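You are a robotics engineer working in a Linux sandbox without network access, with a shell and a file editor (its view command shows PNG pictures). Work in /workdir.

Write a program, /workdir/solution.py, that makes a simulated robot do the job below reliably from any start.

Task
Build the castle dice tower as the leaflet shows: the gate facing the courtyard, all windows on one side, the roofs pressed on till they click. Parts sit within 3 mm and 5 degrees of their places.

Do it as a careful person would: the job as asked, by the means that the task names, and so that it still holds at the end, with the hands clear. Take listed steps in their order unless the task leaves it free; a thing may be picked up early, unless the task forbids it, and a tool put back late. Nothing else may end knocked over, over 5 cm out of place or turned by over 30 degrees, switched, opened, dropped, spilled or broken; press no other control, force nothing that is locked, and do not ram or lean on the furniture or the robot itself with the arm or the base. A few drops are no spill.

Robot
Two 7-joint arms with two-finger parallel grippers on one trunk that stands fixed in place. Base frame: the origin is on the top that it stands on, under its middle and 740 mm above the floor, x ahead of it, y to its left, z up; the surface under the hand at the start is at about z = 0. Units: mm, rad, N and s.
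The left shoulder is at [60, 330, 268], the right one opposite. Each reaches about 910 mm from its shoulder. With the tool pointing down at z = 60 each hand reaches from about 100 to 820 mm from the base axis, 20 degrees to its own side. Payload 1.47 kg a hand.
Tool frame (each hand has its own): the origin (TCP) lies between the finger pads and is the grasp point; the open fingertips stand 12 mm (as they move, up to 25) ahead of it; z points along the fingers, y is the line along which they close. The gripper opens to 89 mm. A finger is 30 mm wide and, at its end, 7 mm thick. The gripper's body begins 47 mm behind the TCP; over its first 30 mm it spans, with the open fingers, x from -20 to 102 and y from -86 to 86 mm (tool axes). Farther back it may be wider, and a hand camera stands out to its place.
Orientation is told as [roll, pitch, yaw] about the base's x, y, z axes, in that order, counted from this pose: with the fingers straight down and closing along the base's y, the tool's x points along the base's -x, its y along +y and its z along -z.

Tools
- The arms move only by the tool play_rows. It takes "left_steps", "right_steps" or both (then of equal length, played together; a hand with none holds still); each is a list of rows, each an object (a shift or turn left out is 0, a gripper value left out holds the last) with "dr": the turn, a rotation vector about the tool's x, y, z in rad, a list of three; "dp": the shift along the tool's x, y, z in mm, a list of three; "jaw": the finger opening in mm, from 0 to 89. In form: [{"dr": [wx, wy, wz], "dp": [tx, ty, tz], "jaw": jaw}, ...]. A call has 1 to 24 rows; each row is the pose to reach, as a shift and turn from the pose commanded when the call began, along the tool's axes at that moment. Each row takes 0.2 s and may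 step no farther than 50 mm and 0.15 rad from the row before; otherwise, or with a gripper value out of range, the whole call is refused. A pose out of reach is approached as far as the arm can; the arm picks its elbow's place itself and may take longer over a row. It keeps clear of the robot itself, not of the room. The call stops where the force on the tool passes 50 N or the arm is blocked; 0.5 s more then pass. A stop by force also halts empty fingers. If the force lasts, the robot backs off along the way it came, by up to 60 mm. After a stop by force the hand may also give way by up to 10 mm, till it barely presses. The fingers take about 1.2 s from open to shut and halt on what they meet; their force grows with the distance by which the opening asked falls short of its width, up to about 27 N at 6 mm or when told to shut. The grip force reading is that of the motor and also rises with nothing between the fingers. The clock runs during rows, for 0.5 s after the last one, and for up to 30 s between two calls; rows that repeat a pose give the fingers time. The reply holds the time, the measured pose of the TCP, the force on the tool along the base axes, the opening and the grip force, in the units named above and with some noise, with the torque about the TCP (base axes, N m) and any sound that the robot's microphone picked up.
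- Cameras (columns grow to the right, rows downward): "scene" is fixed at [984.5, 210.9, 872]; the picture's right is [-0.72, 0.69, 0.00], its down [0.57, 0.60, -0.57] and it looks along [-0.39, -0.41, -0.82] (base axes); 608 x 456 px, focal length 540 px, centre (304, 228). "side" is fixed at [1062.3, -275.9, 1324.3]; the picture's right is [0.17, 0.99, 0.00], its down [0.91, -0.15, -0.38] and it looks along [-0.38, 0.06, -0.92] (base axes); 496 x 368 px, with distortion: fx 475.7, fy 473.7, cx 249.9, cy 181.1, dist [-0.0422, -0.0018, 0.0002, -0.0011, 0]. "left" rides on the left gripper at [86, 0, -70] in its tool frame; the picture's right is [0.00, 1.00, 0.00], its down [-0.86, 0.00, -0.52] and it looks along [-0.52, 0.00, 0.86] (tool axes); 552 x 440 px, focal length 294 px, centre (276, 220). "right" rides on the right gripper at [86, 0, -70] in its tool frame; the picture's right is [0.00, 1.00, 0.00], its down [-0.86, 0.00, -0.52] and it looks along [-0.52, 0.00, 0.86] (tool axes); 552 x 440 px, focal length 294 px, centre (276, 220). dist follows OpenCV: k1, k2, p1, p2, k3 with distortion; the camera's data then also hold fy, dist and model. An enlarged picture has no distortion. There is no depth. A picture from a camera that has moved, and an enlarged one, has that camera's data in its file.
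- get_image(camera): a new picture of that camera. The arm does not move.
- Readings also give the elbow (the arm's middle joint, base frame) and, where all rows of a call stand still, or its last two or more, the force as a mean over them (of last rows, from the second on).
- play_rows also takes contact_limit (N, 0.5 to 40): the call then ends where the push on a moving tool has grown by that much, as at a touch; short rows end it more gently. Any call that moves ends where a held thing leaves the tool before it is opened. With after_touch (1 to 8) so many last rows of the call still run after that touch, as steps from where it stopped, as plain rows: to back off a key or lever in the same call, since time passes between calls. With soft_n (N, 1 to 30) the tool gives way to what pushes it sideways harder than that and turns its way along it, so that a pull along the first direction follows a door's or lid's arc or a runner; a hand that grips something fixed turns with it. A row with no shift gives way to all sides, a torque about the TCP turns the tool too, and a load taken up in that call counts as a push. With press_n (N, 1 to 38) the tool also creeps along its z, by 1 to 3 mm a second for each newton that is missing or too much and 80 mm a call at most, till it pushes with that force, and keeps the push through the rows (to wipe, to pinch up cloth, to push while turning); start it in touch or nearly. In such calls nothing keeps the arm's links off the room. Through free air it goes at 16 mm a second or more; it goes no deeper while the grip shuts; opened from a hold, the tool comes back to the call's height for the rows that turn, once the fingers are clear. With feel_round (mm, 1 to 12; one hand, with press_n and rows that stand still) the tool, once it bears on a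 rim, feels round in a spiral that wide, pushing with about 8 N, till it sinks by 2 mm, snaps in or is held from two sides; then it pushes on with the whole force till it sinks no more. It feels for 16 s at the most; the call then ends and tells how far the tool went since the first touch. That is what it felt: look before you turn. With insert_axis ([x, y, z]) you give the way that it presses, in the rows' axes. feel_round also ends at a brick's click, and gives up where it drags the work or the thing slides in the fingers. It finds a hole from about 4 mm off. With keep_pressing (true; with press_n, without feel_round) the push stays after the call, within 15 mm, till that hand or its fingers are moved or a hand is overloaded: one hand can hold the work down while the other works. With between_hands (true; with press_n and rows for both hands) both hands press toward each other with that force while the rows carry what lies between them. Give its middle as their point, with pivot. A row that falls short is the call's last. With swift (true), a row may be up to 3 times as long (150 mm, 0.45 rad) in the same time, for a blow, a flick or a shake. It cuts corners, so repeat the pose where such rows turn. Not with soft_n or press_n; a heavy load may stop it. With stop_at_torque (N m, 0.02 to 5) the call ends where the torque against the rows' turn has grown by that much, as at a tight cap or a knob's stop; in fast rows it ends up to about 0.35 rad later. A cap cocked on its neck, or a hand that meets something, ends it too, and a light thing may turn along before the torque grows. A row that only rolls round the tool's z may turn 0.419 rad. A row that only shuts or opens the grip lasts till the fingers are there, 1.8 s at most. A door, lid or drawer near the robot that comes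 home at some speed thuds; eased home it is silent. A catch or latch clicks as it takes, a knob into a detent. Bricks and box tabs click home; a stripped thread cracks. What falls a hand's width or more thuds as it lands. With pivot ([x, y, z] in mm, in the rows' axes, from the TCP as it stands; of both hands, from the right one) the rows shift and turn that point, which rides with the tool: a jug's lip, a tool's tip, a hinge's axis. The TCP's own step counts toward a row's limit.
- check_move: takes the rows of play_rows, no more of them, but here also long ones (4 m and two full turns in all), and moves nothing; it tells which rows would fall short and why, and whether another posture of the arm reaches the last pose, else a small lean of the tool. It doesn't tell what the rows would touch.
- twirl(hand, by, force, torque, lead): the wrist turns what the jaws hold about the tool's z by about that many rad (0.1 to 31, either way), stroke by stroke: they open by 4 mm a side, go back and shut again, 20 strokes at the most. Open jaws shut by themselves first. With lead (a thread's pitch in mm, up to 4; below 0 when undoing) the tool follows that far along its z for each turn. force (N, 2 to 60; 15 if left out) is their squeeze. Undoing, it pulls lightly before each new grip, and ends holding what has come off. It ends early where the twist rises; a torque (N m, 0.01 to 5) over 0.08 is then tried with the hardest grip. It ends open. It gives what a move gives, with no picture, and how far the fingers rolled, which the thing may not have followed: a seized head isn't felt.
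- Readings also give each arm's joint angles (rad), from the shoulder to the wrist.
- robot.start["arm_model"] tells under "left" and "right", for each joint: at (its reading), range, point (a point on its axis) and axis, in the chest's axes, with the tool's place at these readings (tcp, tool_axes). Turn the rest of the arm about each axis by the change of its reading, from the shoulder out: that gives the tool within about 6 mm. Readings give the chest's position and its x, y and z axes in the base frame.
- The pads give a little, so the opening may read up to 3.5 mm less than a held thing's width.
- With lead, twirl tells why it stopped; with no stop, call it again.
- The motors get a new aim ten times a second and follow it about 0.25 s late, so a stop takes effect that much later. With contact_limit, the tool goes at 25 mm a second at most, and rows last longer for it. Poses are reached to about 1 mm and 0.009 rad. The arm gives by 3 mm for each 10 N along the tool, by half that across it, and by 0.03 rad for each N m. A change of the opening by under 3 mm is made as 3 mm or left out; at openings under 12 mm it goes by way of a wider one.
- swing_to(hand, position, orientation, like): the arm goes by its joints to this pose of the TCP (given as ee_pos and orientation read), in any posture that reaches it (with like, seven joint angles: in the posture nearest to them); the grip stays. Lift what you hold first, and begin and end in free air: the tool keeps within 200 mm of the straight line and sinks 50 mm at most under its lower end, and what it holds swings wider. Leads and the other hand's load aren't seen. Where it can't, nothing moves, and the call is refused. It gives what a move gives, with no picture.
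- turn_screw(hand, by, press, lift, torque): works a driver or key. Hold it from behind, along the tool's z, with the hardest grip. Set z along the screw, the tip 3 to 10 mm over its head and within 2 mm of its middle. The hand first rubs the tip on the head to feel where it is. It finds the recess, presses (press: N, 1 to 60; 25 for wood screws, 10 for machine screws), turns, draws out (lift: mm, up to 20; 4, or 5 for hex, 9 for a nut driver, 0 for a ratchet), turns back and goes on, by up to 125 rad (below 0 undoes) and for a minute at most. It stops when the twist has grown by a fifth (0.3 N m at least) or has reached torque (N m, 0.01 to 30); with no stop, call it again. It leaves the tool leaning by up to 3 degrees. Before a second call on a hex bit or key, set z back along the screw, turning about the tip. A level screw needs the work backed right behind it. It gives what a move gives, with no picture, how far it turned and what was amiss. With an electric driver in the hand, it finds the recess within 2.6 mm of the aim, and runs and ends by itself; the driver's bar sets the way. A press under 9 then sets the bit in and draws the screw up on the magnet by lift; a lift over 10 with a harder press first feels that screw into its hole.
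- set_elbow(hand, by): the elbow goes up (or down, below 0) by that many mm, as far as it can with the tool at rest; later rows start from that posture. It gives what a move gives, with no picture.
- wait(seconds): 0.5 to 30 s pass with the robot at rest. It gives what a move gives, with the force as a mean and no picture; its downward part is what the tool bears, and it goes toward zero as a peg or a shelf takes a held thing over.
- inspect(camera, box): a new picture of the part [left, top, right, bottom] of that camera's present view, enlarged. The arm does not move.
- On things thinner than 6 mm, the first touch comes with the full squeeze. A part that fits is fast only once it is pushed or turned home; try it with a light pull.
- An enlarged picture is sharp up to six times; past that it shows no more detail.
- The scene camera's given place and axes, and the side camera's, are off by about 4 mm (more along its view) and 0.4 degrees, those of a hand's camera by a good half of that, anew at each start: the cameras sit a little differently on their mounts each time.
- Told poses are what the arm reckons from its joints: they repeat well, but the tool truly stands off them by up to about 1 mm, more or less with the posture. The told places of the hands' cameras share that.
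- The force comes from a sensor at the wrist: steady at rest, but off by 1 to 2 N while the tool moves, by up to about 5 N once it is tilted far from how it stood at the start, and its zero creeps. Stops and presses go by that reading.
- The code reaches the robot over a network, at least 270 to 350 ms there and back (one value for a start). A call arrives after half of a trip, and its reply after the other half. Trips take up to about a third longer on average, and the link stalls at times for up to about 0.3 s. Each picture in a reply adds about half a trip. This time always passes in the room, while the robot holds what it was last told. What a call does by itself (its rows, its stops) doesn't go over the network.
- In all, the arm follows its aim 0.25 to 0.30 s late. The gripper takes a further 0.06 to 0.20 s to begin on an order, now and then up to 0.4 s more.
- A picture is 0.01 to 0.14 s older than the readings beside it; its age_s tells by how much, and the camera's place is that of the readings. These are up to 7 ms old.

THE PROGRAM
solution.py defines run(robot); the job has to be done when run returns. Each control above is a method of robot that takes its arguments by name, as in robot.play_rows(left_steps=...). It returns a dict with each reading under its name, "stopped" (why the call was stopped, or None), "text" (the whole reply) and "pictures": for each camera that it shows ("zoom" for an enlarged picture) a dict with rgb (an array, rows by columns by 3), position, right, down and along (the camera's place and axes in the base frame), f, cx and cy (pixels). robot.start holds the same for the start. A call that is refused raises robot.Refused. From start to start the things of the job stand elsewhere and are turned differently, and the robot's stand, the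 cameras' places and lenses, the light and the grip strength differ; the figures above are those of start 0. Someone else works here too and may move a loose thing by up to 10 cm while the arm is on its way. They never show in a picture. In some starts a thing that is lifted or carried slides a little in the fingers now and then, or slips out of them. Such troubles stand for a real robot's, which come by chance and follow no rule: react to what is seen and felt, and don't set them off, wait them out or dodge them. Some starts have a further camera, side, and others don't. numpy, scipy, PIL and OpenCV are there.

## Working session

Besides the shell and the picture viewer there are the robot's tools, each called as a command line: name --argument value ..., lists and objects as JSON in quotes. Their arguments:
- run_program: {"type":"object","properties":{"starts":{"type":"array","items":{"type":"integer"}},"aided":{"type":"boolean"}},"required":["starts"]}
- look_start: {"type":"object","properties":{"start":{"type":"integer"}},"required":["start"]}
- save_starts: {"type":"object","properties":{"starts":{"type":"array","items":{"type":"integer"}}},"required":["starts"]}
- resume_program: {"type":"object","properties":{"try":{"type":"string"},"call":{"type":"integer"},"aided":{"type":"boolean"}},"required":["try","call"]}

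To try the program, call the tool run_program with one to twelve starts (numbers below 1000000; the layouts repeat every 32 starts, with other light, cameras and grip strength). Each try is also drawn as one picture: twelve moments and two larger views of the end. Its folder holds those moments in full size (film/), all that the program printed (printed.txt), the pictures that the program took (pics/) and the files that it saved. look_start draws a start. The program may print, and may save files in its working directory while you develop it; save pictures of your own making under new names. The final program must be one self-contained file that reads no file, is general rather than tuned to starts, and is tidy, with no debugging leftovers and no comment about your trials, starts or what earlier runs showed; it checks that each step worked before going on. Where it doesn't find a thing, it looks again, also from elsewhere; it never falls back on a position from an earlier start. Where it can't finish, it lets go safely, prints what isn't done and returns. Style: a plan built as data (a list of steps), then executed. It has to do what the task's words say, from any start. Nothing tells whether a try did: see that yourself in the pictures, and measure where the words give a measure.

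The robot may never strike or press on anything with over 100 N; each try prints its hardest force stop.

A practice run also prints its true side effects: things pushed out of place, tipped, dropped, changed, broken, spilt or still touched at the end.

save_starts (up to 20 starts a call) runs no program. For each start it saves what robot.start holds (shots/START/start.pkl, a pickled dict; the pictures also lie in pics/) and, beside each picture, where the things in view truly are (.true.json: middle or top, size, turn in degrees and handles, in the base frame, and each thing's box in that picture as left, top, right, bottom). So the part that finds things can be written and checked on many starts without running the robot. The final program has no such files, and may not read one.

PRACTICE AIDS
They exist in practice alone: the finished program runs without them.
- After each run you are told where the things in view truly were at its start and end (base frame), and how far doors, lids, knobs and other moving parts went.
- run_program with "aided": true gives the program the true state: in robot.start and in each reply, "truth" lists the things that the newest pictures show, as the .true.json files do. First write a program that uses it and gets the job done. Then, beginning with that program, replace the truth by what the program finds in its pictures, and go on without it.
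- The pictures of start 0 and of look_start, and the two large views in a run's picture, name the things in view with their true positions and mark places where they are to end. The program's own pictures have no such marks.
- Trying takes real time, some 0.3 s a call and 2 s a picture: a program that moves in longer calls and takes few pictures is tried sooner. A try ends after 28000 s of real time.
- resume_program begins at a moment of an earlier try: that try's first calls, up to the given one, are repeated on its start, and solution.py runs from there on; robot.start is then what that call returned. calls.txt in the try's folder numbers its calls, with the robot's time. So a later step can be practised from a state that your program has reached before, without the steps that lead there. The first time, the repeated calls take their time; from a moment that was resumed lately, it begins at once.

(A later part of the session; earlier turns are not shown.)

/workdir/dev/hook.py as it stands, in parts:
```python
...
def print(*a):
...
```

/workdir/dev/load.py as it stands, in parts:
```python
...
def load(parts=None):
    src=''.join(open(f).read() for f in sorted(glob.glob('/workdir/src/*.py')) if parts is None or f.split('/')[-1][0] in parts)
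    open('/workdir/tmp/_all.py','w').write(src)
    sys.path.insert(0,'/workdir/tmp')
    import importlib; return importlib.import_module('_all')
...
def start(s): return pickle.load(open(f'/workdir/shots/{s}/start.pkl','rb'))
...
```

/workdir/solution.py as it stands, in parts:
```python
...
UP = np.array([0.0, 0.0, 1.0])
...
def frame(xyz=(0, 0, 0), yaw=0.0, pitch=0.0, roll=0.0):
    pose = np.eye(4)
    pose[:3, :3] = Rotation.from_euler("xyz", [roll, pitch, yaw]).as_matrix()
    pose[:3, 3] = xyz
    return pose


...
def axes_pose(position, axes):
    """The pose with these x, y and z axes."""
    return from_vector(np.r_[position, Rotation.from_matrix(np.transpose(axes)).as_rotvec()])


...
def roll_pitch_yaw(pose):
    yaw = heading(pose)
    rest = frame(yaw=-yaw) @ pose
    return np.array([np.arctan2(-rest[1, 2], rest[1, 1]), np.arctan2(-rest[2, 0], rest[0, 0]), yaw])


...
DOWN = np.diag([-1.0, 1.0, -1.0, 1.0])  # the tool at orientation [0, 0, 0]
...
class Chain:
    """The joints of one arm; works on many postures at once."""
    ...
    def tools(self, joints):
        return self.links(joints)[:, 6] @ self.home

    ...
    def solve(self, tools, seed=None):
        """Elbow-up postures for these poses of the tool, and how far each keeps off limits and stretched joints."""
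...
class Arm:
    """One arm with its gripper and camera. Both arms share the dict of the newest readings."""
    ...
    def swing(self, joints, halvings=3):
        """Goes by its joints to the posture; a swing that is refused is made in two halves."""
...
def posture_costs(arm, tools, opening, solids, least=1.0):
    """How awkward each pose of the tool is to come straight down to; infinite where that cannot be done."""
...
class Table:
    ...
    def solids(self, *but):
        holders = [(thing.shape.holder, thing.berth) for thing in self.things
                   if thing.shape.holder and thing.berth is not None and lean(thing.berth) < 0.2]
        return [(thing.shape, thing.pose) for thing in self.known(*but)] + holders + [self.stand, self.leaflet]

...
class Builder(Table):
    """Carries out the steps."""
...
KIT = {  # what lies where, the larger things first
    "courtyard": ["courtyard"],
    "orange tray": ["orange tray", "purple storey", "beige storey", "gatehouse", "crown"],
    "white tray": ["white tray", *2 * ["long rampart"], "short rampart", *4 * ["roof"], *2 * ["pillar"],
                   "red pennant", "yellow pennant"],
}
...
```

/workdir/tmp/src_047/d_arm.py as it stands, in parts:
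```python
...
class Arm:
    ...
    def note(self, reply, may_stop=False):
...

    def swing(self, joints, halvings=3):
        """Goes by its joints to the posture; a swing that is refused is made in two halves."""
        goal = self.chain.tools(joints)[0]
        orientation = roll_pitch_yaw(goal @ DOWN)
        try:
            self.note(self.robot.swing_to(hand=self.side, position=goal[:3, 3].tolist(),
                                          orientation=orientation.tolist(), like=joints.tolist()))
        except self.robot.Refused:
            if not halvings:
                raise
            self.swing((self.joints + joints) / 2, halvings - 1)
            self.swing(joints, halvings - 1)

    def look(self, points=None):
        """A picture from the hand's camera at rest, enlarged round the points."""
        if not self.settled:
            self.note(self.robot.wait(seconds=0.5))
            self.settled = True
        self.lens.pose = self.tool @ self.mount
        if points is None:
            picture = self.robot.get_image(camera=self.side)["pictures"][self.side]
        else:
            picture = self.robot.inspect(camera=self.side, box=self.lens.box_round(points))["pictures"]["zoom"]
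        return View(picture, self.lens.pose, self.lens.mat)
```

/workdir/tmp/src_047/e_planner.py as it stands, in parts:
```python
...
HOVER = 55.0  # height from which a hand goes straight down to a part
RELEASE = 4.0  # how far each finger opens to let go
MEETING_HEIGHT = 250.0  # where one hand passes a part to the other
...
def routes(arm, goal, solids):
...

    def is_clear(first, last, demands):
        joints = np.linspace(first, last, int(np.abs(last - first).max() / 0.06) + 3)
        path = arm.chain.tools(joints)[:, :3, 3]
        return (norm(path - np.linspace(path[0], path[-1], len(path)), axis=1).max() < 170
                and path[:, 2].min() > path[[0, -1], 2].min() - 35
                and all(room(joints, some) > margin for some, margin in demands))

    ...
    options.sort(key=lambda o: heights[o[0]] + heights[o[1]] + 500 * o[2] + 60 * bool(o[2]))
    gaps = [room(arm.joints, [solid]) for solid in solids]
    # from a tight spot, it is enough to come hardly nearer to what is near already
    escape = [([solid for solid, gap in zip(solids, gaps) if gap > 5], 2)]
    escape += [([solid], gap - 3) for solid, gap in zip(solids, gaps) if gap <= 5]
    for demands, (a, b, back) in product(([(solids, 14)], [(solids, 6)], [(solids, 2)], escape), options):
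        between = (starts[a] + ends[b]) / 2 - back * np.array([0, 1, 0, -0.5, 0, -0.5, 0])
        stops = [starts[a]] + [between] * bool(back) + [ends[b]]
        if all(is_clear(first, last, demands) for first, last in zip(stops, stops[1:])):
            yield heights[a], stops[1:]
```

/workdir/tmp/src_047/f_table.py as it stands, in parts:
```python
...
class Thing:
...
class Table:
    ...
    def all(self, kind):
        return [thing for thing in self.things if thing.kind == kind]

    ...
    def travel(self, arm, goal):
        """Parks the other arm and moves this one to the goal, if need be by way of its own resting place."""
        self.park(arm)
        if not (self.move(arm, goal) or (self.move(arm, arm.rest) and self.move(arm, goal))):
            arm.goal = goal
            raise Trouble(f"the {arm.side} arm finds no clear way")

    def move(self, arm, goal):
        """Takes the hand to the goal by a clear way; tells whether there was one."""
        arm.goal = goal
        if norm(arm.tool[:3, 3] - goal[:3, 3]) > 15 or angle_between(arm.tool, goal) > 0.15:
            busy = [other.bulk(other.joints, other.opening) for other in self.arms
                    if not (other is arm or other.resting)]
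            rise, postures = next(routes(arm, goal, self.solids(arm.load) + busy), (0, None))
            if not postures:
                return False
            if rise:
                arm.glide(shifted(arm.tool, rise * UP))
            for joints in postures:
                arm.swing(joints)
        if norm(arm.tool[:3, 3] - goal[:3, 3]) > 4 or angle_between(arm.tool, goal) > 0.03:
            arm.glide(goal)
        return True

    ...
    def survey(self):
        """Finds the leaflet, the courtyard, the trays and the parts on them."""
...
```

```bash
cd /workdir && cat > tmp/probe_sw.py <<'E'

def run(robot):
    np.set_printoptions(precision=2, suppress=True, linewidth=200)
    readings = dict(robot.start)
    L, R = [Arm(robot, s, readings) for s in ("left", "right")]
    def go(arm, q, tag):
        try:
            arm.swing(np.array(q, float), 0)
        except (Trouble, robot.Refused) as e:
            print(tag, 'X', e); return
        print(tag, 'asked', np.array(q), 'off', arm.joints - q, 'elbow', readings[arm.side + '_elbow'], 't', readings['t'])
    go(R, R.chain.solve(R.rest[None])[0][0], 'park')
    a = np.array([0.449, 0.942, 0.017, 1.03, -0.019, 1.763, -0.01]); b = np.array([0.188, 0.759, 0.923, 1.962, 0.105, -0.81, -0.651])
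    goal = L.chain.tools(b); p = L.chain.solve(goal)[0][0]
    hi = L.chain.solve(frame(120 * UP) @ L.chain.tools(a), a)[0][0]
    go(L, hi, 'hi'); go(L, p, 'direct'); print(readings['text'])
    go(L, hi, 'hi')
    for s in np.linspace(0.1, 1, 10):
        go(L, hi + s * (p - hi), f'step {s:.1f}')
    for dx, dy, dz in [(0,0,40),(0,40,0),(40,0,0),(0,-40,0),(-40,0,0),(0,80,0),(80,0,0)]:
        go(L, hi, 'hi')
        go(L, L.chain.solve(frame((dx, dy, dz)) @ goal)[0][0], f'{dx} {dy} {dz}')
    robot.get_image(camera='side')
E
cat src/*.py tmp/probe_sw.py > solution.py; grep -n "def stand_shape" -B1 -A32 src/b_shapes.py
```

```text
320-
321:def stand_shape():
322-    """The feet of the arms, and the post between them."""
323-    shape = Shape()
324-    shape.block(-300, 70, -60, 60, 0, 110)
325-    shape.block(-300, 25, -30, 30, 0, 900)
326-    for y in (-330, 330):
327-        shape.cone(60, y, 0, 70, 190, 70)
328-    return shape
329-
330-
331-def column_shape():
332-    """The room that a parked arm takes up over its foot."""
333-    shape = Shape()
334-    shape.cone(0, 0, 0, 78, 215, 78)
335-    shape.cone(0, 0, 215, 123, 620, 123)
336-    return shape
337-
338-
339-def fingertip(opening):
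340-    """How far the fingers reach past the TCP; they swing on links of 55 mm."""
341-    return np.sqrt(55 ** 2 - (opening / 2 - 9) ** 2) - 30.04
342-
343-
344-@lru_cache(None)
345-def fingers_shape(opening):
346-    """The fingers and knuckles, in the tool's frame."""
347-    shape, y, z = Shape(), opening / 2, fingertip(opening)
348-    for side in (-1, 1):
349-        shape.block(-16, 16, side * y, side * (y + 7), z - 39, z)
350-        shape.block(-10, 10, side * y, side * (y + 14), z - 50, z - 12)
351-        shape.block(-19, 19, side * (y + 3), side * (y + 32), -75, z - 39)
352-    return shape
353-
```

run_program --starts '[224]' --aided true

```text
start 224: the program ran to its end; ended at 93 s after 29 calls; force stops 0; side effects: none; picture: runs/051_start224/film.png
truly, at the start (base frame, mm): castle courtyard middle [556.0, -203.0, 7.0], turned 81.0 degrees; grey gatehouse middle [491.0, -430.0, 34.0], turned 92.0 degrees; beige storey middle [614.0, -546.0, 28.0], turned 92.0 degrees; purple storey middle [611.0, -426.0, 28.0], turned 92.0 degrees; battlement crown middle [494.0, -550.0, 24.0], turned 92.0 degrees; long rampart middle [650.0, 50.0, 21.0], turned 90.0 degrees; long rampart middle [595.0, 50.0, 21.0], turned 90.0 degrees; short rampart middle [650.0, 170.0, 21.0], turned 180.0 degrees; corner pillar middle [465.0, 0.0, 26.0], turned 90.0 degrees; red pennant middle [465.0, 125.0, 30.0], turned 90.0 degrees; corner pillar middle [465.0, 55.0, 26.0], turned 90.0 degrees; yellow pennant middle [465.0, 190.0, 30.0], turned 90.0 degrees; blue turret roof middle [533.0, 5.0, 17.0], turned 90.0 degrees; blue turret roof middle [511.0, 48.0, 11.0], turned -99.0 degrees; blue turret roof middle [542.0, 94.0, 11.0], turned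 -59.0 degrees; blue turret roof middle [533.0, 170.0, 17.0], turned 90.0 degrees
truly, at the end (base frame, mm): castle courtyard middle [556.0, -203.0, 7.0], turned 81.0 degrees; grey gatehouse middle [491.0, -430.0, 34.0], turned 92.0 degrees; beige storey middle [614.0, -546.0, 28.0], turned 92.0 degrees; purple storey middle [611.0, -426.0, 28.0], turned 92.0 degrees; battlement crown middle [494.0, -550.0, 24.0], turned 92.0 degrees; long rampart middle [650.0, 50.0, 21.0], turned 90.0 degrees; long rampart middle [595.0, 50.0, 21.0], turned 90.0 degrees; short rampart middle [650.0, 170.0, 21.0], turned 180.0 degrees; corner pillar middle [465.0, 0.0, 26.0], turned 90.0 degrees; red pennant middle [465.0, 125.0, 30.0], turned 90.0 degrees; corner pillar middle [465.0, 55.0, 26.0], turned 90.0 degrees; yellow pennant middle [465.0, 190.0, 30.0], turned 90.0 degrees; blue turret roof middle [533.0, 5.0, 17.0], turned 90.0 degrees; blue turret roof middle [511.0, 48.0, 11.0], turned -99.0 degrees; blue turret roof middle [542.0, 94.0, 11.0], turned -59.0 degrees; blue turret roof middle [533.0, 170.0, 17.0], turned 90.0 degrees
6.0] t 25.0
step 0.7 asked [ 0.72  0.67  0.    1.58 -0.11  0.06  0.06] off [ 0.    0.   -0.   -0.   -0.03  0.    0.03] elbow [228.2, 183.0, 465.0] t 26.5
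step 0.8 asked [ 0.76  0.63  0.    1.71 -0.13 -0.24  0.07] off [ 0.   -0.   -0.   -0.   -0.02  0.01  0.02] elbow [216.1, 182.2, 473.8] t 28.0
step 0.9 asked [ 0.79  0.59  0.    1.83 -0.14 -0.53  0.08] off [ 0.  0. -0. -0. -0.  0. -0.] elbow [205.0, 182.0, 480.9] t 29.4
step 1.0 asked [ 0.83  0.56  0.    1.96 -0.15 -0.82  0.09] off [-0.02 -0.    0.03  0.    0.02  0.   -0.02] elbow [196.0, 184.2, 489.1] t 30.9
hi asked [ 0.45  0.93  0.02  0.7  -0.02  2.1  -0.01] off [-0.02  0.01  0.04 -0.01 -0.02  0.01  0.01] elbow [301.0, 214.0, 398.2] t 35.3
0 0 40 asked [ 0.83  0.47  0.    1.95 -0.17 -0.73  0.11] off [-0.74  0.27  1.09 -0.01  0.41 -0.01 -0.93] elbow [271.0, 263.9, 467.0] t 39.6
hi asked [ 0.45  0.93  0.02  0.7  -0.02  2.1  -0.01] off [-0.02 -0.    0.05  0.   -0.03 -0.    0.01] elbow [299.9, 215.1, 401.0] t 43.9
0 40 0 asked [ 0.76  0.49  0.    2.08 -0.24 -0.88  0.13] off [-0.74  0.23  1.    0.02  0.27  0.05 -0.74] elbow [272.9, 281.0, 470.0] t 48.4
hi asked [ 0.45  0.93  0.02  0.7  -0.02  2.1  -0.01] off [-0.02  0.01  0.05 -0.01 -0.03  0.01  0.01] elbow [301.0, 214.0, 398.0] t 52.8
40 0 0 asked [ 0.76  0.63  0.    1.82 -0.27 -0.77  0.17] off [-0.71  0.35  1.18  0.02  0.44  0.04 -1.17] elbow [312.1, 270.0, 414.1] t 57.1
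hi asked [ 0.45  0.93  0.02  0.7  -0.02  2.1  -0.01] off [-0.02  0.    0.06 -0.01 -0.03  0.    0.02] elbow [300.9, 214.9, 399.1] t 61.4
0 -40 0 asked [ 0.89  0.64  0.    1.82 -0.08 -0.76  0.05] off [-0.63  0.25  1.   -0.02  0.29 -0.03 -0.9 ] elbow [284.9, 222.9, 431.1] t 65.8
hi asked [ 0.45  0.93  0.02  0.7  -0.02  2.1  -0.01] off [-0.03 -0.    0.07  0.01 -0.05 -0.    0.02] elbow [301.0, 216.1, 401.9] t 70.2
-40 0 0 asked [ 0.91  0.49  0.    2.07 -0.05 -0.86  0.02] off [-0.87  0.51  1.32 -0.04  0.34 -0.09 -1.15] elbow [312.0, 269.1, 414.0] t 74.9
hi asked [ 0.45  0.93  0.02  0.7  -0.02  2.1  -0.01] off [-0.   -0.01  0.01  0.01 -0.   -0.01  0.  ] elbow [298.9, 214.1, 403.1] t 79.4
0 80 0 asked [ 0.77  0.17  0.    2.05  2.8   0.54 -2.87] off [ 0.01  0.   -0.01  0.   -0.    0.    0.  ] elbow [131.0, 260.2, 548.0] t 83.8
hi asked [ 0.45  0.93  0.02  0.7  -0.02  2.1  -0.01] off [-0.    0.   -0.   -0.01  0.    0.    0.  ] elbow [300.0, 212.9, 399.1] t 88.2
80 0 0 asked [ 0.79  0.53  0.    1.53  2.72  0.39 -2.77] off [ 0.04  0.   -0.05  0.01 -0.    0.02  0.03] elbow [192.1, 189.0, 494.0] t 92.4
```

```bash
cd /workdir && cp tmp/final_047.py solution.py; head -40 runs/051_start224/printed.txt
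```

```text
park asked [-0.56 -0.54  0.    2.25 -0.    1.44 -0.56] off [-0.02  0.    0.01  0.    0.01 -0.   -0.01] elbow [-29.0, -271.2, 546.0] t 3.4
hi asked [ 0.45  0.93  0.02  0.7  -0.02  2.1  -0.01] off [ 0.02 -0.   -0.05  0.    0.04 -0.   -0.01] elbow [297.9, 211.1, 402.1] t 7.3
direct asked [ 0.83  0.56  0.    1.96 -0.15 -0.82  0.09] off [-0.65  0.21  0.94  0.    0.26  0.01 -0.76] elbow [273.8, 248.0, 457.1] t 11.7
t: 11.7
left_ee_pos: [515.1, -223.3, 301.0]
left_orientation: [-0.014, 1.443, 2.182]
left_wrist_force: [-0.4, -0.6, 2.8]
left_moment: [0.36, 0.24, 0.1]
left_opening: 88.8
left_gripper_force: 0.2
left_joint angles: [0.182, 0.766, 0.935, 1.96, 0.11, -0.812, -0.667]
left_elbow: [273.8, 248.0, 457.1]
right_ee_pos: [329.9, -499.9, 329.8]
right_orientation: [0.0, 0.0, 3.142]
right_wrist_force: [0.0, 0.1, 0.0]
right_moment: [-0.02, 0.0, 0.0]
right_opening: 88.8
right_gripper_force: 0.0
right_joint angles: [-0.579, -0.545, 0.012, 2.251, 0.007, 1.435, -0.567]
right_elbow: [-29.0, -271.2, 546.0]
chest position: [0.1, -0.1, 268.0]
chest axes: [[1.0, 0.0, 0.0], [0.0, 1.0, 0.0], [0.0, 0.0, 1.0]]
hi asked [ 0.45  0.93  0.02  0.7  -0.02  2.1  -0.01] off [-0.02 -0.    0.06  0.01 -0.04 -0.01  0.02] elbow [301.0, 216.0, 400.9] t 16.0
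step 0.1 asked [ 0.49  0.9   0.01  0.83 -0.03  1.81 -0.  ] off [-0.   -0.    0.01  0.   -0.   -0.    0.  ] elbow [290.1, 206.9, 411.1] t 17.5
step 0.2 asked [ 0.53  0.86  0.01  0.95 -0.05  1.52  0.01] off [-0.01 -0.    0.02 -0.   -0.01 -0.    0.  ] elbow [280.9, 201.0, 419.9] t 19.0
step 0.3 asked [ 0.57  0.82  0.01  1.08 -0.06  1.22  0.02] off [-0.01  0.01  0.02 -0.02 -0.02  0.01  0.01] elbow [272.9, 196.1, 427.0] t 20.4
step 0.4 asked [ 0.6   0.78  0.01  1.2  -0.07  0.93  0.03] off [-0.02  0.01  0.03 -0.01 -0.03  0.01  0.02] elbow [263.1, 192.9, 437.0] t 21.9
step 0.5 asked [ 0.64  0.74  0.01  1.33 -0.09  0.64  0.04] off [-0.    0.    0.   -0.01 -0.01  0.    0.  ] elbow [250.1, 187.1, 447.0] t 23.5
step 0.6 asked [ 0.68  0.71  0.01  1.46 -0.1   0.35  0.05] off [-0.    0.    0.01 -0.   -0.02 -0.    0.01] elbow [239.0, 185.2, 456.0] t 25.0
step 0.7 asked [ 0.72  0.67  0.    1.58 -0.11  0.06  0.06] off [ 0.    0.   -0.   -0.   -0.03  0.    0.03] elbow [228.2, 183.0, 465.0] t 26.5
step 0.8 asked [ 0.76  0.63  0.    1.71 -0.13 -0.24  0.07] off [ 0.   -0.   -0.   -0.   -0.02  0.01  0.02] elbow [216.1, 182.2, 473.8] t 28.0
step 0.9 asked [ 0.79  0.59  0.    1.83 -0.14 -0.53  0.08] off [ 0.  0. -0. -0. -0.  0. -0.] elbow [205.0, 182.0, 480.9] t 29.4
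step 1.0 asked [ 0.83  0.56  0.    1.96 -0.15 -0.82  0.09] off [-0.02 -0.    0.03  0.    0.02  0.   -0.02] elbow [196.0, 184.2, 489.1] t 30.9
hi asked [ 0.45  0.93  0.02  0.7  -0.02  2.1  -0.01] off [-0.02  0.01  0.04 -0.01 -0.02  0.01  0.01] elbow [301.0, 214.0, 398.2] t 35.3
0 0 40 asked [ 0.83  0.47  0.    1.95 -0.17 -0.73  0.11] off [-0.74  0.27  1.09 -0.01  0.41 -0.01 -0.93] elbow [271.0, 263.9, 467.0] t 39.6
hi asked [ 0.45  0.93  0.02  0.7  -0.02  2.1  -0.01] off [-0.02 -0.    0.05  0.   -0.03 -0.    0.01] elbow [299.9, 215.1, 401.0] t 43.9
0 40 0 asked [ 0.76  0.49  0.    2.08 -0.24 -0.88  0.13] off [-0.74  0.23  1.    0.02  0.27  0.05 -0.74] elbow [272.9, 281.0, 470.0] t 48.4
hi asked [ 0.45  0.93  0.02  0.7  -0.02  2.1  -0.01] off [-0.02  0.01  0.05 -0.01 -0.03  0.01  0.01] elbow [301.0, 214.0, 398.0] t 52.8
40 0 0 asked [ 0.76  0.63  0.    1.82 -0.27 -0.77  0.17] off [-0.71  0.35  1.18  0.02  0.44  0.04 -1.17] elbow [312.1, 270.0, 414.1] t 57.1
hi asked [ 0.45  0.93  0.02  0.7  -0.02  2.1  -0.01] off [-0.02  0.    0.06 -0.01 -0.03  0.    0.02] elbow [300.9, 214.9, 399.1] t 61.4
```

```bash
cd /workdir && cat > tmp/sw2.py <<'E'
import sys,pickle,re; sys.path.insert(0,'/workdir')
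from solution import *
st=pickle.load(open('shots/224/start.pkl','rb'))
ch=Chain(st['arm_model']['left'],axes_pose(st['chest position'],st['chest axes']))
np.set_printoptions(precision=2,suppress=True,linewidth=160)
def met(a,e):
    J=np.linspace(a,e,41); T=ch.tools(J); P=T[:,:3,3]
    same=norm(P-np.linspace(P[0],P[-1],41),axis=1).max()
    d=(P[-1]-P[0]); s=np.clip((P-P[0])@d/(d@d),0,1); perp=norm(P-P[0]-s[:,None]*d,axis=1).max()
    from scipy.spatial.transform import Slerp
    R=Rotation.from_matrix(T[:,:3,:3]); S=Slerp([0,1],R[[0,-1]])(np.linspace(0,1,41))
    return f"same {same:.0f} perp {perp:.0f} sink {P[[0,-1],2].min()-P[:,2].min():.0f} rot {(R*S.inv()).magnitude().max():.2f} dq {norm(e-a):.2f} max {np.abs(e-a).max():.2f}"
cur=None
for l in open('runs/051_start224/printed.txt'):
    m=re.match(r'(.*) asked \[(.*?)\] off \[(.*?)\]',l)
    if m and m[1]!='park':
        q=np.array(m[2].split(),float); o=np.array(m[3].split(),float)
        if cur is not None and not m[1].startswith('step'): print(f"{m[1]:8}", 'OFF' if abs(o).max()>0.2 else 'ok ', met(cur,q),'|',met(cur,q+o))
        cur=q+o
a=np.array([0.449, 0.942, 0.017, 1.03, -0.019, 1.763, -0.01]); b=np.array([0.188, 0.759, 0.923, 1.962, 0.105, -0.81, -0.651]); p=ch.solve(ch.tools(b))[0][0]
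print(met(a,p),'|',met(a,b))
E
python tmp/sw2.py
```

```text
direct   OFF same 170 perp 170 sink 64 rot 0.20 dq 3.23 max 2.92 | same 179 perp 175 sink 92 rot 0.25 dq 3.40 max 2.91
hi       ok  same 177 perp 171 sink 89 rot 0.26 dq 3.38 max 2.91 | same 174 perp 165 sink 83 rot 0.28 dq 3.36 max 2.90
hi       ok  same 168 perp 167 sink 64 rot 0.18 dq 3.22 max 2.92 | same 168 perp 167 sink 64 rot 0.17 dq 3.24 max 2.93
0 0 40   OFF same 164 perp 164 sink 45 rot 0.20 dq 3.17 max 2.84 | same 173 perp 165 sink 67 rot 0.36 dq 3.41 max 2.85
hi       ok  same 174 perp 167 sink 70 rot 0.35 dq 3.41 max 2.84 | same 171 perp 163 sink 67 rot 0.36 dq 3.40 max 2.84
0 40 0   OFF same 173 perp 173 sink 63 rot 0.22 dq 3.34 max 2.98 | same 178 perp 175 sink 91 rot 0.23 dq 3.46 max 2.93
hi       ok  same 181 perp 179 sink 96 rot 0.22 dq 3.48 max 2.93 | same 179 perp 176 sink 92 rot 0.23 dq 3.48 max 2.94
40 0 0   OFF same 168 perp 168 sink 60 rot 0.24 dq 3.14 max 2.88 | same 185 perp 172 sink 101 rot 0.42 dq 3.44 max 2.84
hi       ok  same 187 perp 177 sink 106 rot 0.41 dq 3.44 max 2.83 | same 183 perp 169 sink 100 rot 0.42 dq 3.43 max 2.83
0 -40 0  OFF same 163 perp 160 sink 63 rot 0.15 dq 3.12 max 2.86 | same 176 perp 158 sink 83 rot 0.38 dq 3.36 max 2.89
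hi       ok  same 180 perp 164 sink 88 rot 0.37 dq 3.36 max 2.89 | same 178 perp 159 sink 83 rot 0.38 dq 3.35 max 2.89
-40 0 0  OFF same 171 perp 169 sink 63 rot 0.15 dq 3.32 max 2.96 | same 211 perp 191 sink 110 rot 0.52 dq 3.76 max 3.05
hi       ok  same 214 perp 199 sink 118 rot 0.50 dq 3.78 max 3.05 | same 212 perp 196 sink 116 rot 0.50 dq 3.76 max 3.04
0 80 0   ok  same 239 perp 142 sink 1 rot 1.25 dq 4.58 max 2.86 | same 239 perp 142 sink 1 rot 1.25 dq 4.58 max 2.86
hi       ok  same 240 perp 141 sink 1 rot 1.26 dq 4.59 max 2.86 | same 240 perp 142 sink 1 rot 1.26 dq 4.59 max 2.86
80 0 0   ok  same 220 perp 111 sink 4 rot 1.21 dq 4.36 max 2.76 | same 220 perp 110 sink 4 rot 1.19 dq 4.34 max 2.74
same 151 perp 149 sink 26 rot 0.18 dq 2.80 max 2.58 | same 158 perp 158 sink 45 rot 0.24 dq 2.97 max 2.57
```

```bash
cd /workdir && grep -c "REFUSED swing" runs/0[34]*/dev.txt | grep -v ":0" | tr '\n' ' '; echo; grep -h -B2 -A3 "REFUSED swing" runs/04[02]*/dev.txt | cut -c1-170 | head -70; sed -n 88,120p src/f_table.py; tail -62 src/g_builder.py; sed -n 1,22p src/a_head.py; sed -n 150,200p dev/hook.py; ls runs/042*/ | head -12
```

```text
runs/030_start100/dev.txt:1 runs/030_start101/dev.txt:1 runs/030_start102/dev.txt:1 runs/030_start103/dev.txt:1 runs/030_start107/dev.txt:2 runs/030_start108/dev.txt:1 runs/030_start109/dev.txt:1 runs/030_start110/dev.txt:4 runs/030_start111/dev.txt:1 runs/033_start128/dev.txt:1 runs/033_start130/dev.txt:1 runs/033_start138/dev.txt:1 runs/033_start144/dev.txt:1 runs/033_start149/dev.txt:1 runs/033_start153/dev.txt:1 runs/033_start156/dev.txt:2 runs/034_start151/dev.txt:1 runs/034_start152/dev.txt:1 runs/034_start155/dev.txt:1 runs/034_start158/dev.txt:1 runs/034_start185/dev.txt:1 runs/034_start193/dev.txt:1 runs/035_start150/dev.txt:1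 runs/039_start10/dev.txt:1 runs/039_start155/dev.txt:1 runs/039_start174/dev.txt:1 runs/039_start2/dev.txt:1 runs/042_start204/dev.txt:1 runs/042_start206/dev.txt:4 runs/042_start210/dev.txt:1 runs/042_start215/dev.txt:1 runs/043_start25/dev.txt:1 runs/043_start5/dev.txt:1 runs/043_start9/dev.txt:1 runs/044_start14/dev.txt:1 
    #224 t511 l play_ jaw<take n1  p[574.9 112.3  33.4] F[ 0.8 -0.9  1.2] o20.4  
    #225 t513 l play_ fetch<attempt n4  p[575.1 112.1  88.4] F[ 0.7 -1.1  0.7] o20.4  
    #225 REFUSED swing_to it found no way there; nothing moved
    #226 t516 l swing move<travel n1  p[514.4 -68.8 166.3] F[ 0.3 -2.2  0.3] o20.4  
    #227 t519 l swing move<travel n1  p[ 481.8 -160.1  242.2] F[-0.5 -2.1  0.4] o20.4  
    #228 t521 l play_ mouth_seen<build_in n8 {'contact_limit': 4.0} p[ 481.6 -160.6  213.9] F[-0.4 -2.1  0.6] o20.4  
--
== roof  right c1.3 tilt 8>8 w21 from [186.28 213.25   4.03] h0.1 l0.1 to [ 371.19 -142.33  180.33] h-39.4 l0.1 (1s)
    #266 t601 r play_ move<travel n7  p[ 409.3 -192.9  392.6] F[-1.4  0.8 -0.2] o29.3  
    #266 REFUSED swing_to it found no way there; nothing moved
    #267 t604 r swing move<travel n1  p[338.   -8.  244.1] F[-0.6 -0.1 -0.5] o29.3  
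    #267 REFUSED swing_to it found no way there; nothing moved
    #268 t606 r swing move<travel n1  p[287.8  91.9 202. ] F[-0.4  0.3 -0.2] o29.3  
    #268 REFUSED swing_to it found no way there; nothing moved
    #269 t608 r swing move<travel n1  p[247.  150.4 190.7] F[ 0.   0.2 -0.8] o29.3  
    #269 REFUSED swing_to it found no way there; nothing moved
fetch: it found no way there; nothing moved
    #270 t612 r swing move<travel n1  p[502.1 -43.7 285.3] F[-0.1  0.  -0.3] o29.3  
    #271 t614 r play_ jaw<hover_over n1  p[502.2 -43.8 285.2] F[-0.1  0.  -0.2] o88.7  
--
    #152 t436 l play_ jaw<take n1  p[487.8  -9.3  33.8] F[0.4 2.4 2.9] o46.1  
    #153 t437 l play_ fetch<attempt n4  p[487.1  -9.5  87.4] F[ 0.2  0.5 -0.2] o46.1  
    #153 REFUSED swing_to it found no way there; nothing moved
    #154 t440 l swing move<travel n1  p[468.2  77.9 143.8] F[ 0.1 -0.1  0.3] o46.1  
    #155 t443 l swing move<travel n1  p[520.  142.2 337.7] F[ 0.   0.7 -0.2] o46.1  
    #157 look 44 hand_over
--
    #226 t495 l play_ jaw<take n1  p[574.8 131.6  33.4] F[-0.7  0.2  1.7] o20.4  
    #227 t497 l play_ fetch<attempt n4  p[574.6 131.8  87.1] F[0.  0.6 0.6] o20.4  
    #227 REFUSED swing_to it found no way there; nothing moved
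    #228 t500 l swing move<travel n1  p[578.9 -66.2 183.2] F[-0.8 -0.1  0.3] o20.4  
    #229 t502 l swing move<travel n1  p[ 573.4 -131.1  391.4] F[-1.2 -0.3  0.3] o20.4  
    #230 t504 l play_ move<travel n7  p[ 572.7 -132.   241. ] F[-1.2 -0.2  0.4] o20.4  
    def gap(self, shape, pose):
        """How far a part's lowest corner is above the ground."""
        lowest = min(apply(pose, shape.corners), key=lambda corner: corner[2])
        return lowest[2] - min(self.ground(lowest), self.ground(apply(pose, shape.middle)))

    def afloat(self, shape, pose):
        """A measured pose, raised if it lies a little in the ground."""
        return shifted(pose, max(0, -self.gap(shape, pose)) * UP)

    def relocate(self, thing, pose):
        """Notes where a thing is; what is built on the courtyard goes with it, and a tray's holders with the tray."""
        tray = thing.kind in GROUNDS and thing is not self.courtyard
        pose = levelled(pose) if tray else pose
        if thing.pose is None:
            thing.berth = pose
        elif thing is self.courtyard:
            for part in self.built():
                part.pose = pose @ inv(thing.pose) @ part.pose
        elif tray:
            pose = min(pose, pose @ frame(yaw=np.pi), key=partial(angle_between, thing.pose))
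            for part in self.things:
                if part.home == thing.kind and part.berth is not None:
                    part.berth = pose @ inv(thing.pose) @ part.berth
        thing.pose, thing.known = pose, True

    # ---- getting about

    def park(self, *but):
        for arm in self.arms:
            if not (arm in but or arm.resting or self.move(arm, arm.rest)):
                raise Trouble(f"the {arm.side} arm cannot get out of the way")

    def travel(self, arm, goal):
        if arm is None:
            raise Trouble("no hand gets above the castle")
        castle = [self.courtyard] + self.built()
        view = arm.look(np.concatenate([apply(part.pose, part.shape.corners) for part in castle]))
        if not self.follow(arm, view, self.courtyard):
            self.courtyard.known = False
            self.seek([self.courtyard])
            raise Trouble("the courtyard was not where it had been")
        litter = [apply(thing.pose, thing.shape.wires) for thing in self.loose()]
        clear = [part for part in self.built()
                 if all(part.shape.distance(apply(inv(part.pose), points)).min() > 10 for points in litter)]
        self.littered = len(clear) < len(self.built())
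        for part in sorted(clear, key=lambda part: -part.seat[2, 3]):
            part.known = not self.is_gone(arm, view, part)
            if not part.known:
                print(f"check: a {part.kind} has left its seat")
                part.seat, part.clicked = None, False
        self.checked = True


# ------------------------------------------------------------------ the leaflet's plan

FLOOR = COURT_TOP - SOCKET_DEPTH
STOREY = Fitting(SOCKET_DEPTH, caught=1.8, tilt=(2, 2))
POLE = Fitting(14, caught=11)

PLAN = [
    Step("fetch", "pillar", "courtyard", Fitting(SOCKET_DEPTH, caught=2.5, tilt=(4, 4)),
         ((PILLAR_X, -SIDE_Y, FLOOR, 0), (PILLAR_X, SIDE_Y, FLOOR, 0))),
    Step("fetch", "short rampart", "courtyard", Fitting(SOCKET_DEPTH, caught=2.8, tilt=(3, 4.5)),
         ((PILLAR_X, 0, FLOOR, 90),)),
    Step("fetch", "long rampart", "courtyard", Fitting(SOCKET_DEPTH, caught=2.8, tilt=(1.5, 4)),
         ((RAMPART_X, -SIDE_Y, FLOOR, 0), (RAMPART_X, SIDE_Y, FLOOR, 0))),
    Step("fetch", "gatehouse", "courtyard", STOREY, ((TOWER_X, 0, FLOOR, 0),)),
    Step("fetch", "beige storey", "gatehouse", STOREY, ((TOWER_X, 0, 62, 0),)),
    Step("fetch", "purple storey", "beige storey", STOREY, ((TOWER_X, 0, 104, 0),)),
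    Step("fetch", "crown", "purple storey", STOREY, ((TOWER_X, 0, 146, 0),)),
    Step("fetch", "roof", "crown", Fitting(4.8, caught=3, force=6),
         tuple((TOWER_X + x, y, 181.2, 0) for x, y in product((-PEG_XY, PEG_XY), repeat=2))),
    Step("press", "roof"),
    Step("fetch", "red pennant", "pillar", POLE, ((PILLAR_X, -SIDE_Y, 38, 0),)),
    Step("turn", "red pennant", "pillar", POLE),
    Step("fetch", "yellow pennant", "pillar", POLE, ((PILLAR_X, SIDE_Y, 38, 0),)),
    Step("turn", "yellow pennant", "pillar", POLE),
    Step("check", "castle"),
]

KIT = {  # what lies where, the larger things first
    "courtyard": ["courtyard"],
    "orange tray": ["orange tray", "purple storey", "beige storey", "gatehouse", "crown"],
    "white tray": ["white tray", *2 * ["long rampart"], "short rampart", *4 * ["roof"], *2 * ["pillar"],
                   "red pennant", "yellow pennant"],
}


def run(robot):
    builder = Builder(robot, [Thing(kind, home) for home, kinds in KIT.items() for kind in kinds])
    if any(builder.attempt(builder.survey) for _ in ROUNDS):
        builder.work_off(PLAN)
    builder.attempt(builder.park)
    undone = [f"{step.action} {step.kind}" for step in PLAN if builder.left_of(step)]
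    print("Not done: " + ", ".join(undone) if undone else "The castle is built.")
"""Builds the castle dice tower of the leaflet with two arms and their cameras.

Units are mm, rad and N. Poses are 4 x 4 matrices in the base frame. A part's own frame has
its origin under its middle and z up; x runs along a rampart, toward the gate, along a flag,
and on the courtyard from the tower to the pillars. Windows lie on the -y side.
"""
from collections import Counter
from dataclasses import dataclass, replace
from functools import cached_property, lru_cache, partial, wraps
from itertools import product

import cv2
import numpy as np
from numpy.linalg import inv, norm
from scipy.optimize import linprog
from scipy.spatial import ConvexHull
from scipy.spatial.distance import cdist
from scipy.spatial.transform import Rotation

DEG = np.pi / 180
UP = np.array([0.0, 0.0, 1.0])

_wrap(Table, 'candidates', lambda r, b, dt, table, view, thing, others: print(
    f'      search {thing.kind} {dt:.0f}s', *[f'{x.quality:.2f}@{x.pose[0, 3]:.0f},{x.pose[1, 3]:.0f}' + 'L' * int(lean(x.pose) > .2) for x in r[:6]]))
_wrap(Table, '__init__', lambda r, b, dt, table, *a: _STATE.update(table=table))
_wrap(Table, 'survey', lambda r, b, dt, table: print('   leaflet', LEAFLETS.index(table.leaflet[0]), _v(table.leaflet[1])))
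_wrap(Builder, 'choose', _chosen)
_wrap(globals(), 'best_turn', lambda w, b, dt, arms, shape, pose, angle, solids: print(f'== turn {angle / DEG:.1f}', w and f'{w.arm.side} c{w.cost:.1f} by {heading(inv(pose) @ w.end) / DEG:.0f} tilt {lean(w.source @ w.grip.hold @ DOWN) / DEG:.0f}'))
_wrap(globals(), 'plumbed', lambda r, b, dt, view, shape, pose, about: hasattr(view, 'entry') and view.entry['fits'].append(('plumbed', _name(shape), pose, r, 1)))
_wrap(globals(), 'touches', lambda r, b, dt, arms, tips, solids, shifts=(0,): r and len(arms) > 1 and np.any(shifts) and print(f'== PUSH {shifts[-1]} from {r[0][1][:3, 3]} tilt {lean(r[0][1] @ DOWN) / DEG:.0f}'))
_wrap(Builder, 'carry_between', None, lambda b, hands, along, path: print('== CLASP', path[-1], [(a.side, t[:3, 3], t[:3, 2], t[:3, 0]) for a, t in hands]))
_wrap(Builder, 'shift_both', lambda r, b, dt, t, *a, **k: print('      both', *[(x.tool[:3, 3], x.force) for x in t.arms]))
_wrap(Builder, 'dip_in', _leave, _enter)
_wrap(Builder, 'drop_in', _leave, _enter)
_run = run


def run(robot):
    snap = globals().get('_RESUME')
    if snap:
        _STATE['n'] = snap['n']
    proxy = _Proxy(robot)
    if snap:
        pictures = {side: dict(lens, rgb=np.zeros((*lens['size'][::-1], 3), 'u1'), position=np.zeros(3), right=(1, 0, 0), down=(0, 1, 0), along=(0, 0, 1))
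                    for side, (_, lens) in zip(('left', 'right'), snap['arms'])}
        pictures['scene'] = robot.get_image(camera='scene')['pictures']['scene']
        proxy.start = dict(robot.start, arm_model=snap['arm_model'], pictures=pictures)
        if 'left_ee_pos' not in proxy.start:
            proxy.start = dict(proxy.wait(seconds=0.5), arm_model=snap['arm_model'], pictures=pictures)
        Table.survey = lambda table: _restore(table, snap)
    try:
        _run(proxy)
    finally:
        _pickle.dump(_SNAPS, open('snaps.pkl', 'wb'))
        _pickle.dump(_LOG, open('log.pkl', 'wb'))
        import resource
        print(f'peak MB {resource.getrusage(resource.RUSAGE_SELF).ru_maxrss // 1024} cpu {_time.process_time():.0f}')
runs/042_start200/:
calls.txt
dev.txt
film
film.png
log.pkl
pics
printed.txt
snaps.pkl
solution.py

runs/042_start203/:
```

```bash
cd /workdir && python - <<'E'
import re
def sub(f,a,b):
    s=open(f).read(); assert s.count(a)==1,(f,a,s.count(a)); open(f,'w').write(s.replace(a,b))
s=open('src/d_arm.py').read()
old=s[s.index("    def swing(self, joints, halvings=3):"):s.index("    def look(self, points=None):")]
sub('src/d_arm.py',old,'''    def swing(self, postures):
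        """Goes by its joints through the postures; tells whether it kept to them on the way to the last one."""
        for count, joints in enumerate(postures, 1):
            goal = self.chain.tools(joints)[0]
            try:
                self.note(self.robot.swing_to(hand=self.side, position=goal[:3, 3].tolist(),
                                              orientation=roll_pitch_yaw(goal @ DOWN).tolist(), like=joints.tolist()))
            except self.robot.Refused:
                if count == len(postures):
                    raise
                continue
            if np.abs(self.joints - joints).max() > 0.3:
                print(f"swing: the {self.side} arm took another posture")
                return count == len(postures)
        return True

''')
sub('src/e_planner.py','''RELEASE = 4.0 ''','''SWING_STEP = 0.8  # the most that a joint turns in one swing; a long swing may stray from the planned way
RELEASE = 4.0 ''')
sub('src/e_planner.py','''    def is_clear(first, last, demands):
        joints = np.linspace(first, last, int(np.abs(last - first).max() / 0.06) + 3)
''','''    def in_steps(first, last, step):
        return np.linspace(first, last, int(np.abs(last - first).max() / step) + 2)

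    def is_clear(first, last, demands):
        joints = in_steps(first, last, 0.06)
''')
sub('src/e_planner.py','''        if all(is_clear(first, last, demands) for first, last in zip(stops, stops[1:])):
            yield heights[a], stops[1:]
''','''        legs = list(zip(stops, stops[1:]))
        if all(is_clear(*leg, demands) for leg in legs):
            yield heights[a], [joints for leg in legs for joints in in_steps(*leg, SWING_STEP)[1:]]
''')
sub('src/f_table.py','''    def move(self, arm, goal):''','''    def move(self, arm, goal, replans=2):''')
sub('src/f_table.py','''            for joints in postures:
                arm.swing(joints)
''','''            if not arm.swing(postures):
                return replans > 0 and self.move(arm, goal, replans - 1)
''')
E
grep -n "swing" src/*.py | grep -v "swing, \|swing)" ; cat > tmp/mkprobe.py <<'E'
import pickle,numpy as np,sys
sys.path.insert(0,'/workdir')
goals=[]
for run in sys.argv[1:]:
    L=pickle.load(open(f'runs/{run}/log.pkl','rb'))
    last=None
    for e in L:
        if e['who'] in ('sight','mouth_seen','approach','set_down','check','hand_over'):
            if last is None or last[0]!=e['side'] or np.linalg.norm(last[1][:3,3]-e['tool'][:3,3])>60:
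                goals.append((e['side'],e['tool'].round(5).tolist())); last=(e['side'],e['tool'])
print(len(goals), set(e['who'] for e in L))
open('tmp/probe_sw2.py','w').write(f'''
_G = {goals!r}
def run(robot):
    np.set_printoptions(precision=2, suppress=True, linewidth=200)
    b = Builder(robot, [Thing(kind, home) for home, kinds in KIT.items() for kind in kinds])
    b.survey()
    real, offs = robot.swing_to, []
    class P:
        Refused, start = robot.Refused, robot.start
        def __getattr__(s, n):
            return getattr(robot, n)
        def swing_to(s, **k):
            try:
                r = real(**k)
            except robot.Refused as e:
                print('REFUSED', np.array(k['like'])); raise
            off = np.abs(np.array(r[k['hand'] + '_joint angles']) - k['like']).max(); offs.append(off)
            if off > 0.1: print('off', off, np.array(k['like']))
            return r
    for arm in b.arms:
        arm.robot = P()
    fails = 0
    for side, tool in _G:
        arm = b.arms[side == 'right']
        try:
            b.travel(arm, np.array(tool))
        except (Trouble, robot.Refused) as e:
            fails += 1; print(e)
    print(len(_G), 'moves', fails, 'failed', len(offs), 'swings; offsets', np.percentile(offs, [50, 90, 99, 100]))
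''')
E
python tmp/mkprobe.py 042_start204 042_start215 042_start210; cat src/*.py tmp/probe_sw2.py > solution.py; python -c "import solution"
```

```text
src/b_shapes.py:340:    """How far the fingers reach past the TCP; they swing on links of 55 mm."""
src/c_vision.py:345:    swings = np.linspace(-0.18, 0.18, 145)
src/c_vision.py:348:    return poses[np.argmin(np.abs(ends - end) + 20 * np.abs(swings))] if steps[5] < end < steps[-5] else pose
src/d_arm.py:140:        """The frame between the pads, about which a held part may swing."""
src/d_arm.py:229:    def swing(self, postures):
src/d_arm.py:234:                self.note(self.robot.swing_to(hand=self.side, position=goal[:3, 3].tolist(),
src/d_arm.py:241:                print(f"swing: the {self.side} arm took another posture")
src/e_planner.py:6:SWING_STEP = 0.8  # the most that a joint turns in one swing; a long swing may stray from the planned way
src/e_planner.py:284:    """Clear ways to the goal, short ones first: how far to rise, and the postures to swing through."""
src/f_table.py:138:            if not arm.swing(postures):
src/g_builder.py:307:        depth, twist, swing = 0.1 if shape.turns or arm.grip.felt else 0.5, 0.012, 0.02 + 3 * shape.sway
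107 {'overview', 'confirm', 'take_stock', 'mouth_seen', 'sight', 'set_down', 'check', 'hand_over', 'survey'}
```

```bash
cd /workdir && sed -i "s/^        try:\n            b.travel//" tmp/probe_sw2.py && python - <<'E'
s=open('tmp/probe_sw2.py').read()
s=s.replace("        arm = b.arms[side == 'right']\n","        arm = b.arms[side == 'right']\n        if not np.isfinite(posture_costs(arm, np.array([tool]), 89, b.solids(), least=10)[0]):\n            continue\n")
open('tmp/probe_sw2.py','w').write(s)
E
cat src/*.py tmp/probe_sw2.py > solution.py; python -c "import solution"
```

```text
(no output)
```

run_program --starts '[224]' --aided true

```text
start 224: the program ran to its end; ended at 791 s after 336 calls; force stops 0; side effects: none; picture: runs/052_start224/film.png
truly, at the start (base frame, mm): castle courtyard middle [556.0, -203.0, 7.0], turned 81.0 degrees; grey gatehouse middle [491.0, -430.0, 34.0], turned 92.0 degrees; beige storey middle [614.0, -546.0, 28.0], turned 92.0 degrees; purple storey middle [611.0, -426.0, 28.0], turned 92.0 degrees; battlement crown middle [494.0, -550.0, 24.0], turned 92.0 degrees; long rampart middle [650.0, 50.0, 21.0], turned 90.0 degrees; long rampart middle [595.0, 50.0, 21.0], turned 90.0 degrees; short rampart middle [650.0, 170.0, 21.0], turned 180.0 degrees; corner pillar middle [465.0, 0.0, 26.0], turned 90.0 degrees; red pennant middle [465.0, 125.0, 30.0], turned 90.0 degrees; corner pillar middle [465.0, 55.0, 26.0], turned 90.0 degrees; yellow pennant middle [465.0, 190.0, 30.0], turned 90.0 degrees; blue turret roof middle [533.0, 5.0, 17.0], turned 90.0 degrees; blue turret roof middle [511.0, 48.0, 11.0], turned -99.0 degrees; blue turret roof middle [542.0, 94.0, 11.0], turned -59.0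 degrees; blue turret roof middle [533.0, 170.0, 17.0], turned 90.0 degrees
truly, at the end (base frame, mm): castle courtyard middle [556.0, -203.0, 7.0], turned 81.0 degrees; grey gatehouse middle [491.0, -430.0, 34.0], turned 92.0 degrees; beige storey middle [614.0, -546.0, 28.0], turned 92.0 degrees; purple storey middle [611.0, -426.0, 28.0], turned 92.0 degrees; battlement crown middle [494.0, -550.0, 24.0], turned 92.0 degrees; long rampart middle [650.0, 50.0, 21.0], turned 90.0 degrees; long rampart middle [595.0, 50.0, 21.0], turned 90.0 degrees; short rampart middle [650.0, 170.0, 21.0], turned 180.0 degrees; corner pillar middle [465.0, 0.0, 26.0], turned 90.0 degrees; red pennant middle [465.0, 125.0, 30.0], turned 90.0 degrees; corner pillar middle [465.0, 55.0, 26.0], turned 90.0 degrees; yellow pennant middle [465.0, 190.0, 30.0], turned 90.0 degrees; blue turret roof middle [533.0, 5.0, 17.0], turned 90.0 degrees; blue turret roof middle [511.0, 48.0, 11.0], turned -99.0 degrees; blue turret roof middle [542.0, 94.0, 11.0], turned -59.0 degrees; blue turret roof middle [533.0, 170.0, 17.0], turned 90.0 degrees
off 0.16076029306018608 [-0.14  0.05  0.01  1.87 -0.07  1.24  0.69]
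off 0.157440624714416 [ 0.13 -0.04 -0.02  1.84  0.01  1.34 -1.17]
off 0.201 [0.28 0.01 0.   2.34 0.01 0.8  1.27]
off 0.14 [ 0.28 -0.07  0.    2.3   0.01  0.91  1.26]
off 0.1332623912620302 [ 0.01 -0.    0.02  2.21 -0.    0.93  0.69]
off 0.10439654685802222 [ 0.18  0.07 -0.01  1.67 -0.13  1.35  0.36]
off 0.21749270258005807 [0.12 0.04 0.01 1.74 0.   1.36 0.65]
off 0.194 [0.47 0.07 0.   2.3  0.06 0.75 1.99]
off 0.11854010620020233 [ 0.22 -0.03  0.    2.45  0.49  0.7  -1.72]
off 0.13046392489889277 [-0.22 -0.11 -0.    2.11 -0.    1.15  0.06]
off 0.10127176976176658 [ 0.07  0.09  0.04  2.26 -0.    0.8   1.25]
off 0.15462208967528743 [0.22 0.08 0.02 2.26 0.   0.8  1.88]
off 0.1526312130017914 [-0.04  0.09  0.03  2.18 -0.    0.88  1.12]
off 0.11060155156092914 [-0.03 -0.06 -0.    2.08  0.    1.12 -1.19]
107 moves 0 failed 294 swings; offsets [0.02 0.06 0.16 0.22]
```

```bash
cd /workdir && sed -i 's/if np.abs(self.joints - joints).max() > 0.3:/if np.abs(self.joints - joints).max() > 0.45:/' src/d_arm.py && dev/mk.sh final; cp solution.py tmp/final_053.py; cp -r src tmp/src_053; diff tmp/final_047.py solution.py; awk 'length>120' solution.py | wc -l
```

```text
1163,1174c1163,1177
<     def swing(self, joints, halvings=3):
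<         """Goes by its joints to the posture; a swing that is refused is made in two halves."""
<         goal = self.chain.tools(joints)[0]
<         orientation = roll_pitch_yaw(goal @ DOWN)
<         try:
<             self.note(self.robot.swing_to(hand=self.side, position=goal[:3, 3].tolist(),
<                                           orientation=orientation.tolist(), like=joints.tolist()))
<         except self.robot.Refused:
<             if not halvings:
<                 raise
<             self.swing((self.joints + joints) / 2, halvings - 1)
<             self.swing(joints, halvings - 1)
---
>     def swing(self, postures):
>         """Goes by its joints through the postures; tells whether it kept to them on the way to the last one."""
>         for count, joints in enumerate(postures, 1):
>             goal = self.chain.tools(joints)[0]
>             try:
>                 self.note(self.robot.swing_to(hand=self.side, position=goal[:3, 3].tolist(),
>                                               orientation=roll_pitch_yaw(goal @ DOWN).tolist(), like=joints.tolist()))
>             except self.robot.Refused:
>                 if count == len(postures):
>                     raise
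>                 continue
>             if np.abs(self.joints - joints).max() > 0.45:
>                 print(f"swing: the {self.side} arm took another posture")
>                 return count == len(postures)
>         return True
1191a1195
> SWING_STEP = 0.8  # the most that a joint turns in one swing; a long swing may stray from the planned way
1473a1478,1480
>     def in_steps(first, last, step):
>         return np.linspace(first, last, int(np.abs(last - first).max() / step) + 2)
> 
1475c1482
<         joints = np.linspace(first, last, int(np.abs(last - first).max() / 0.06) + 3)
---
>         joints = in_steps(first, last, 0.06)
1499,1500c1506,1508
<         if all(is_clear(first, last, demands) for first, last in zip(stops, stops[1:])):
<             yield heights[a], stops[1:]
---
>         legs = list(zip(stops, stops[1:]))
>         if all(is_clear(*leg, demands) for leg in legs):
>             yield heights[a], [joints for leg in legs for joints in in_steps(*leg, SWING_STEP)[1:]]
1627c1635
<     def move(self, arm, goal):
---
>     def move(self, arm, goal, replans=2):
1638,1639c1646,1647
<             for joints in postures:
<                 arm.swing(joints)
---
>             if not arm.swing(postures):
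>                 return replans > 0 and self.move(arm, goal, replans - 1)
0
```

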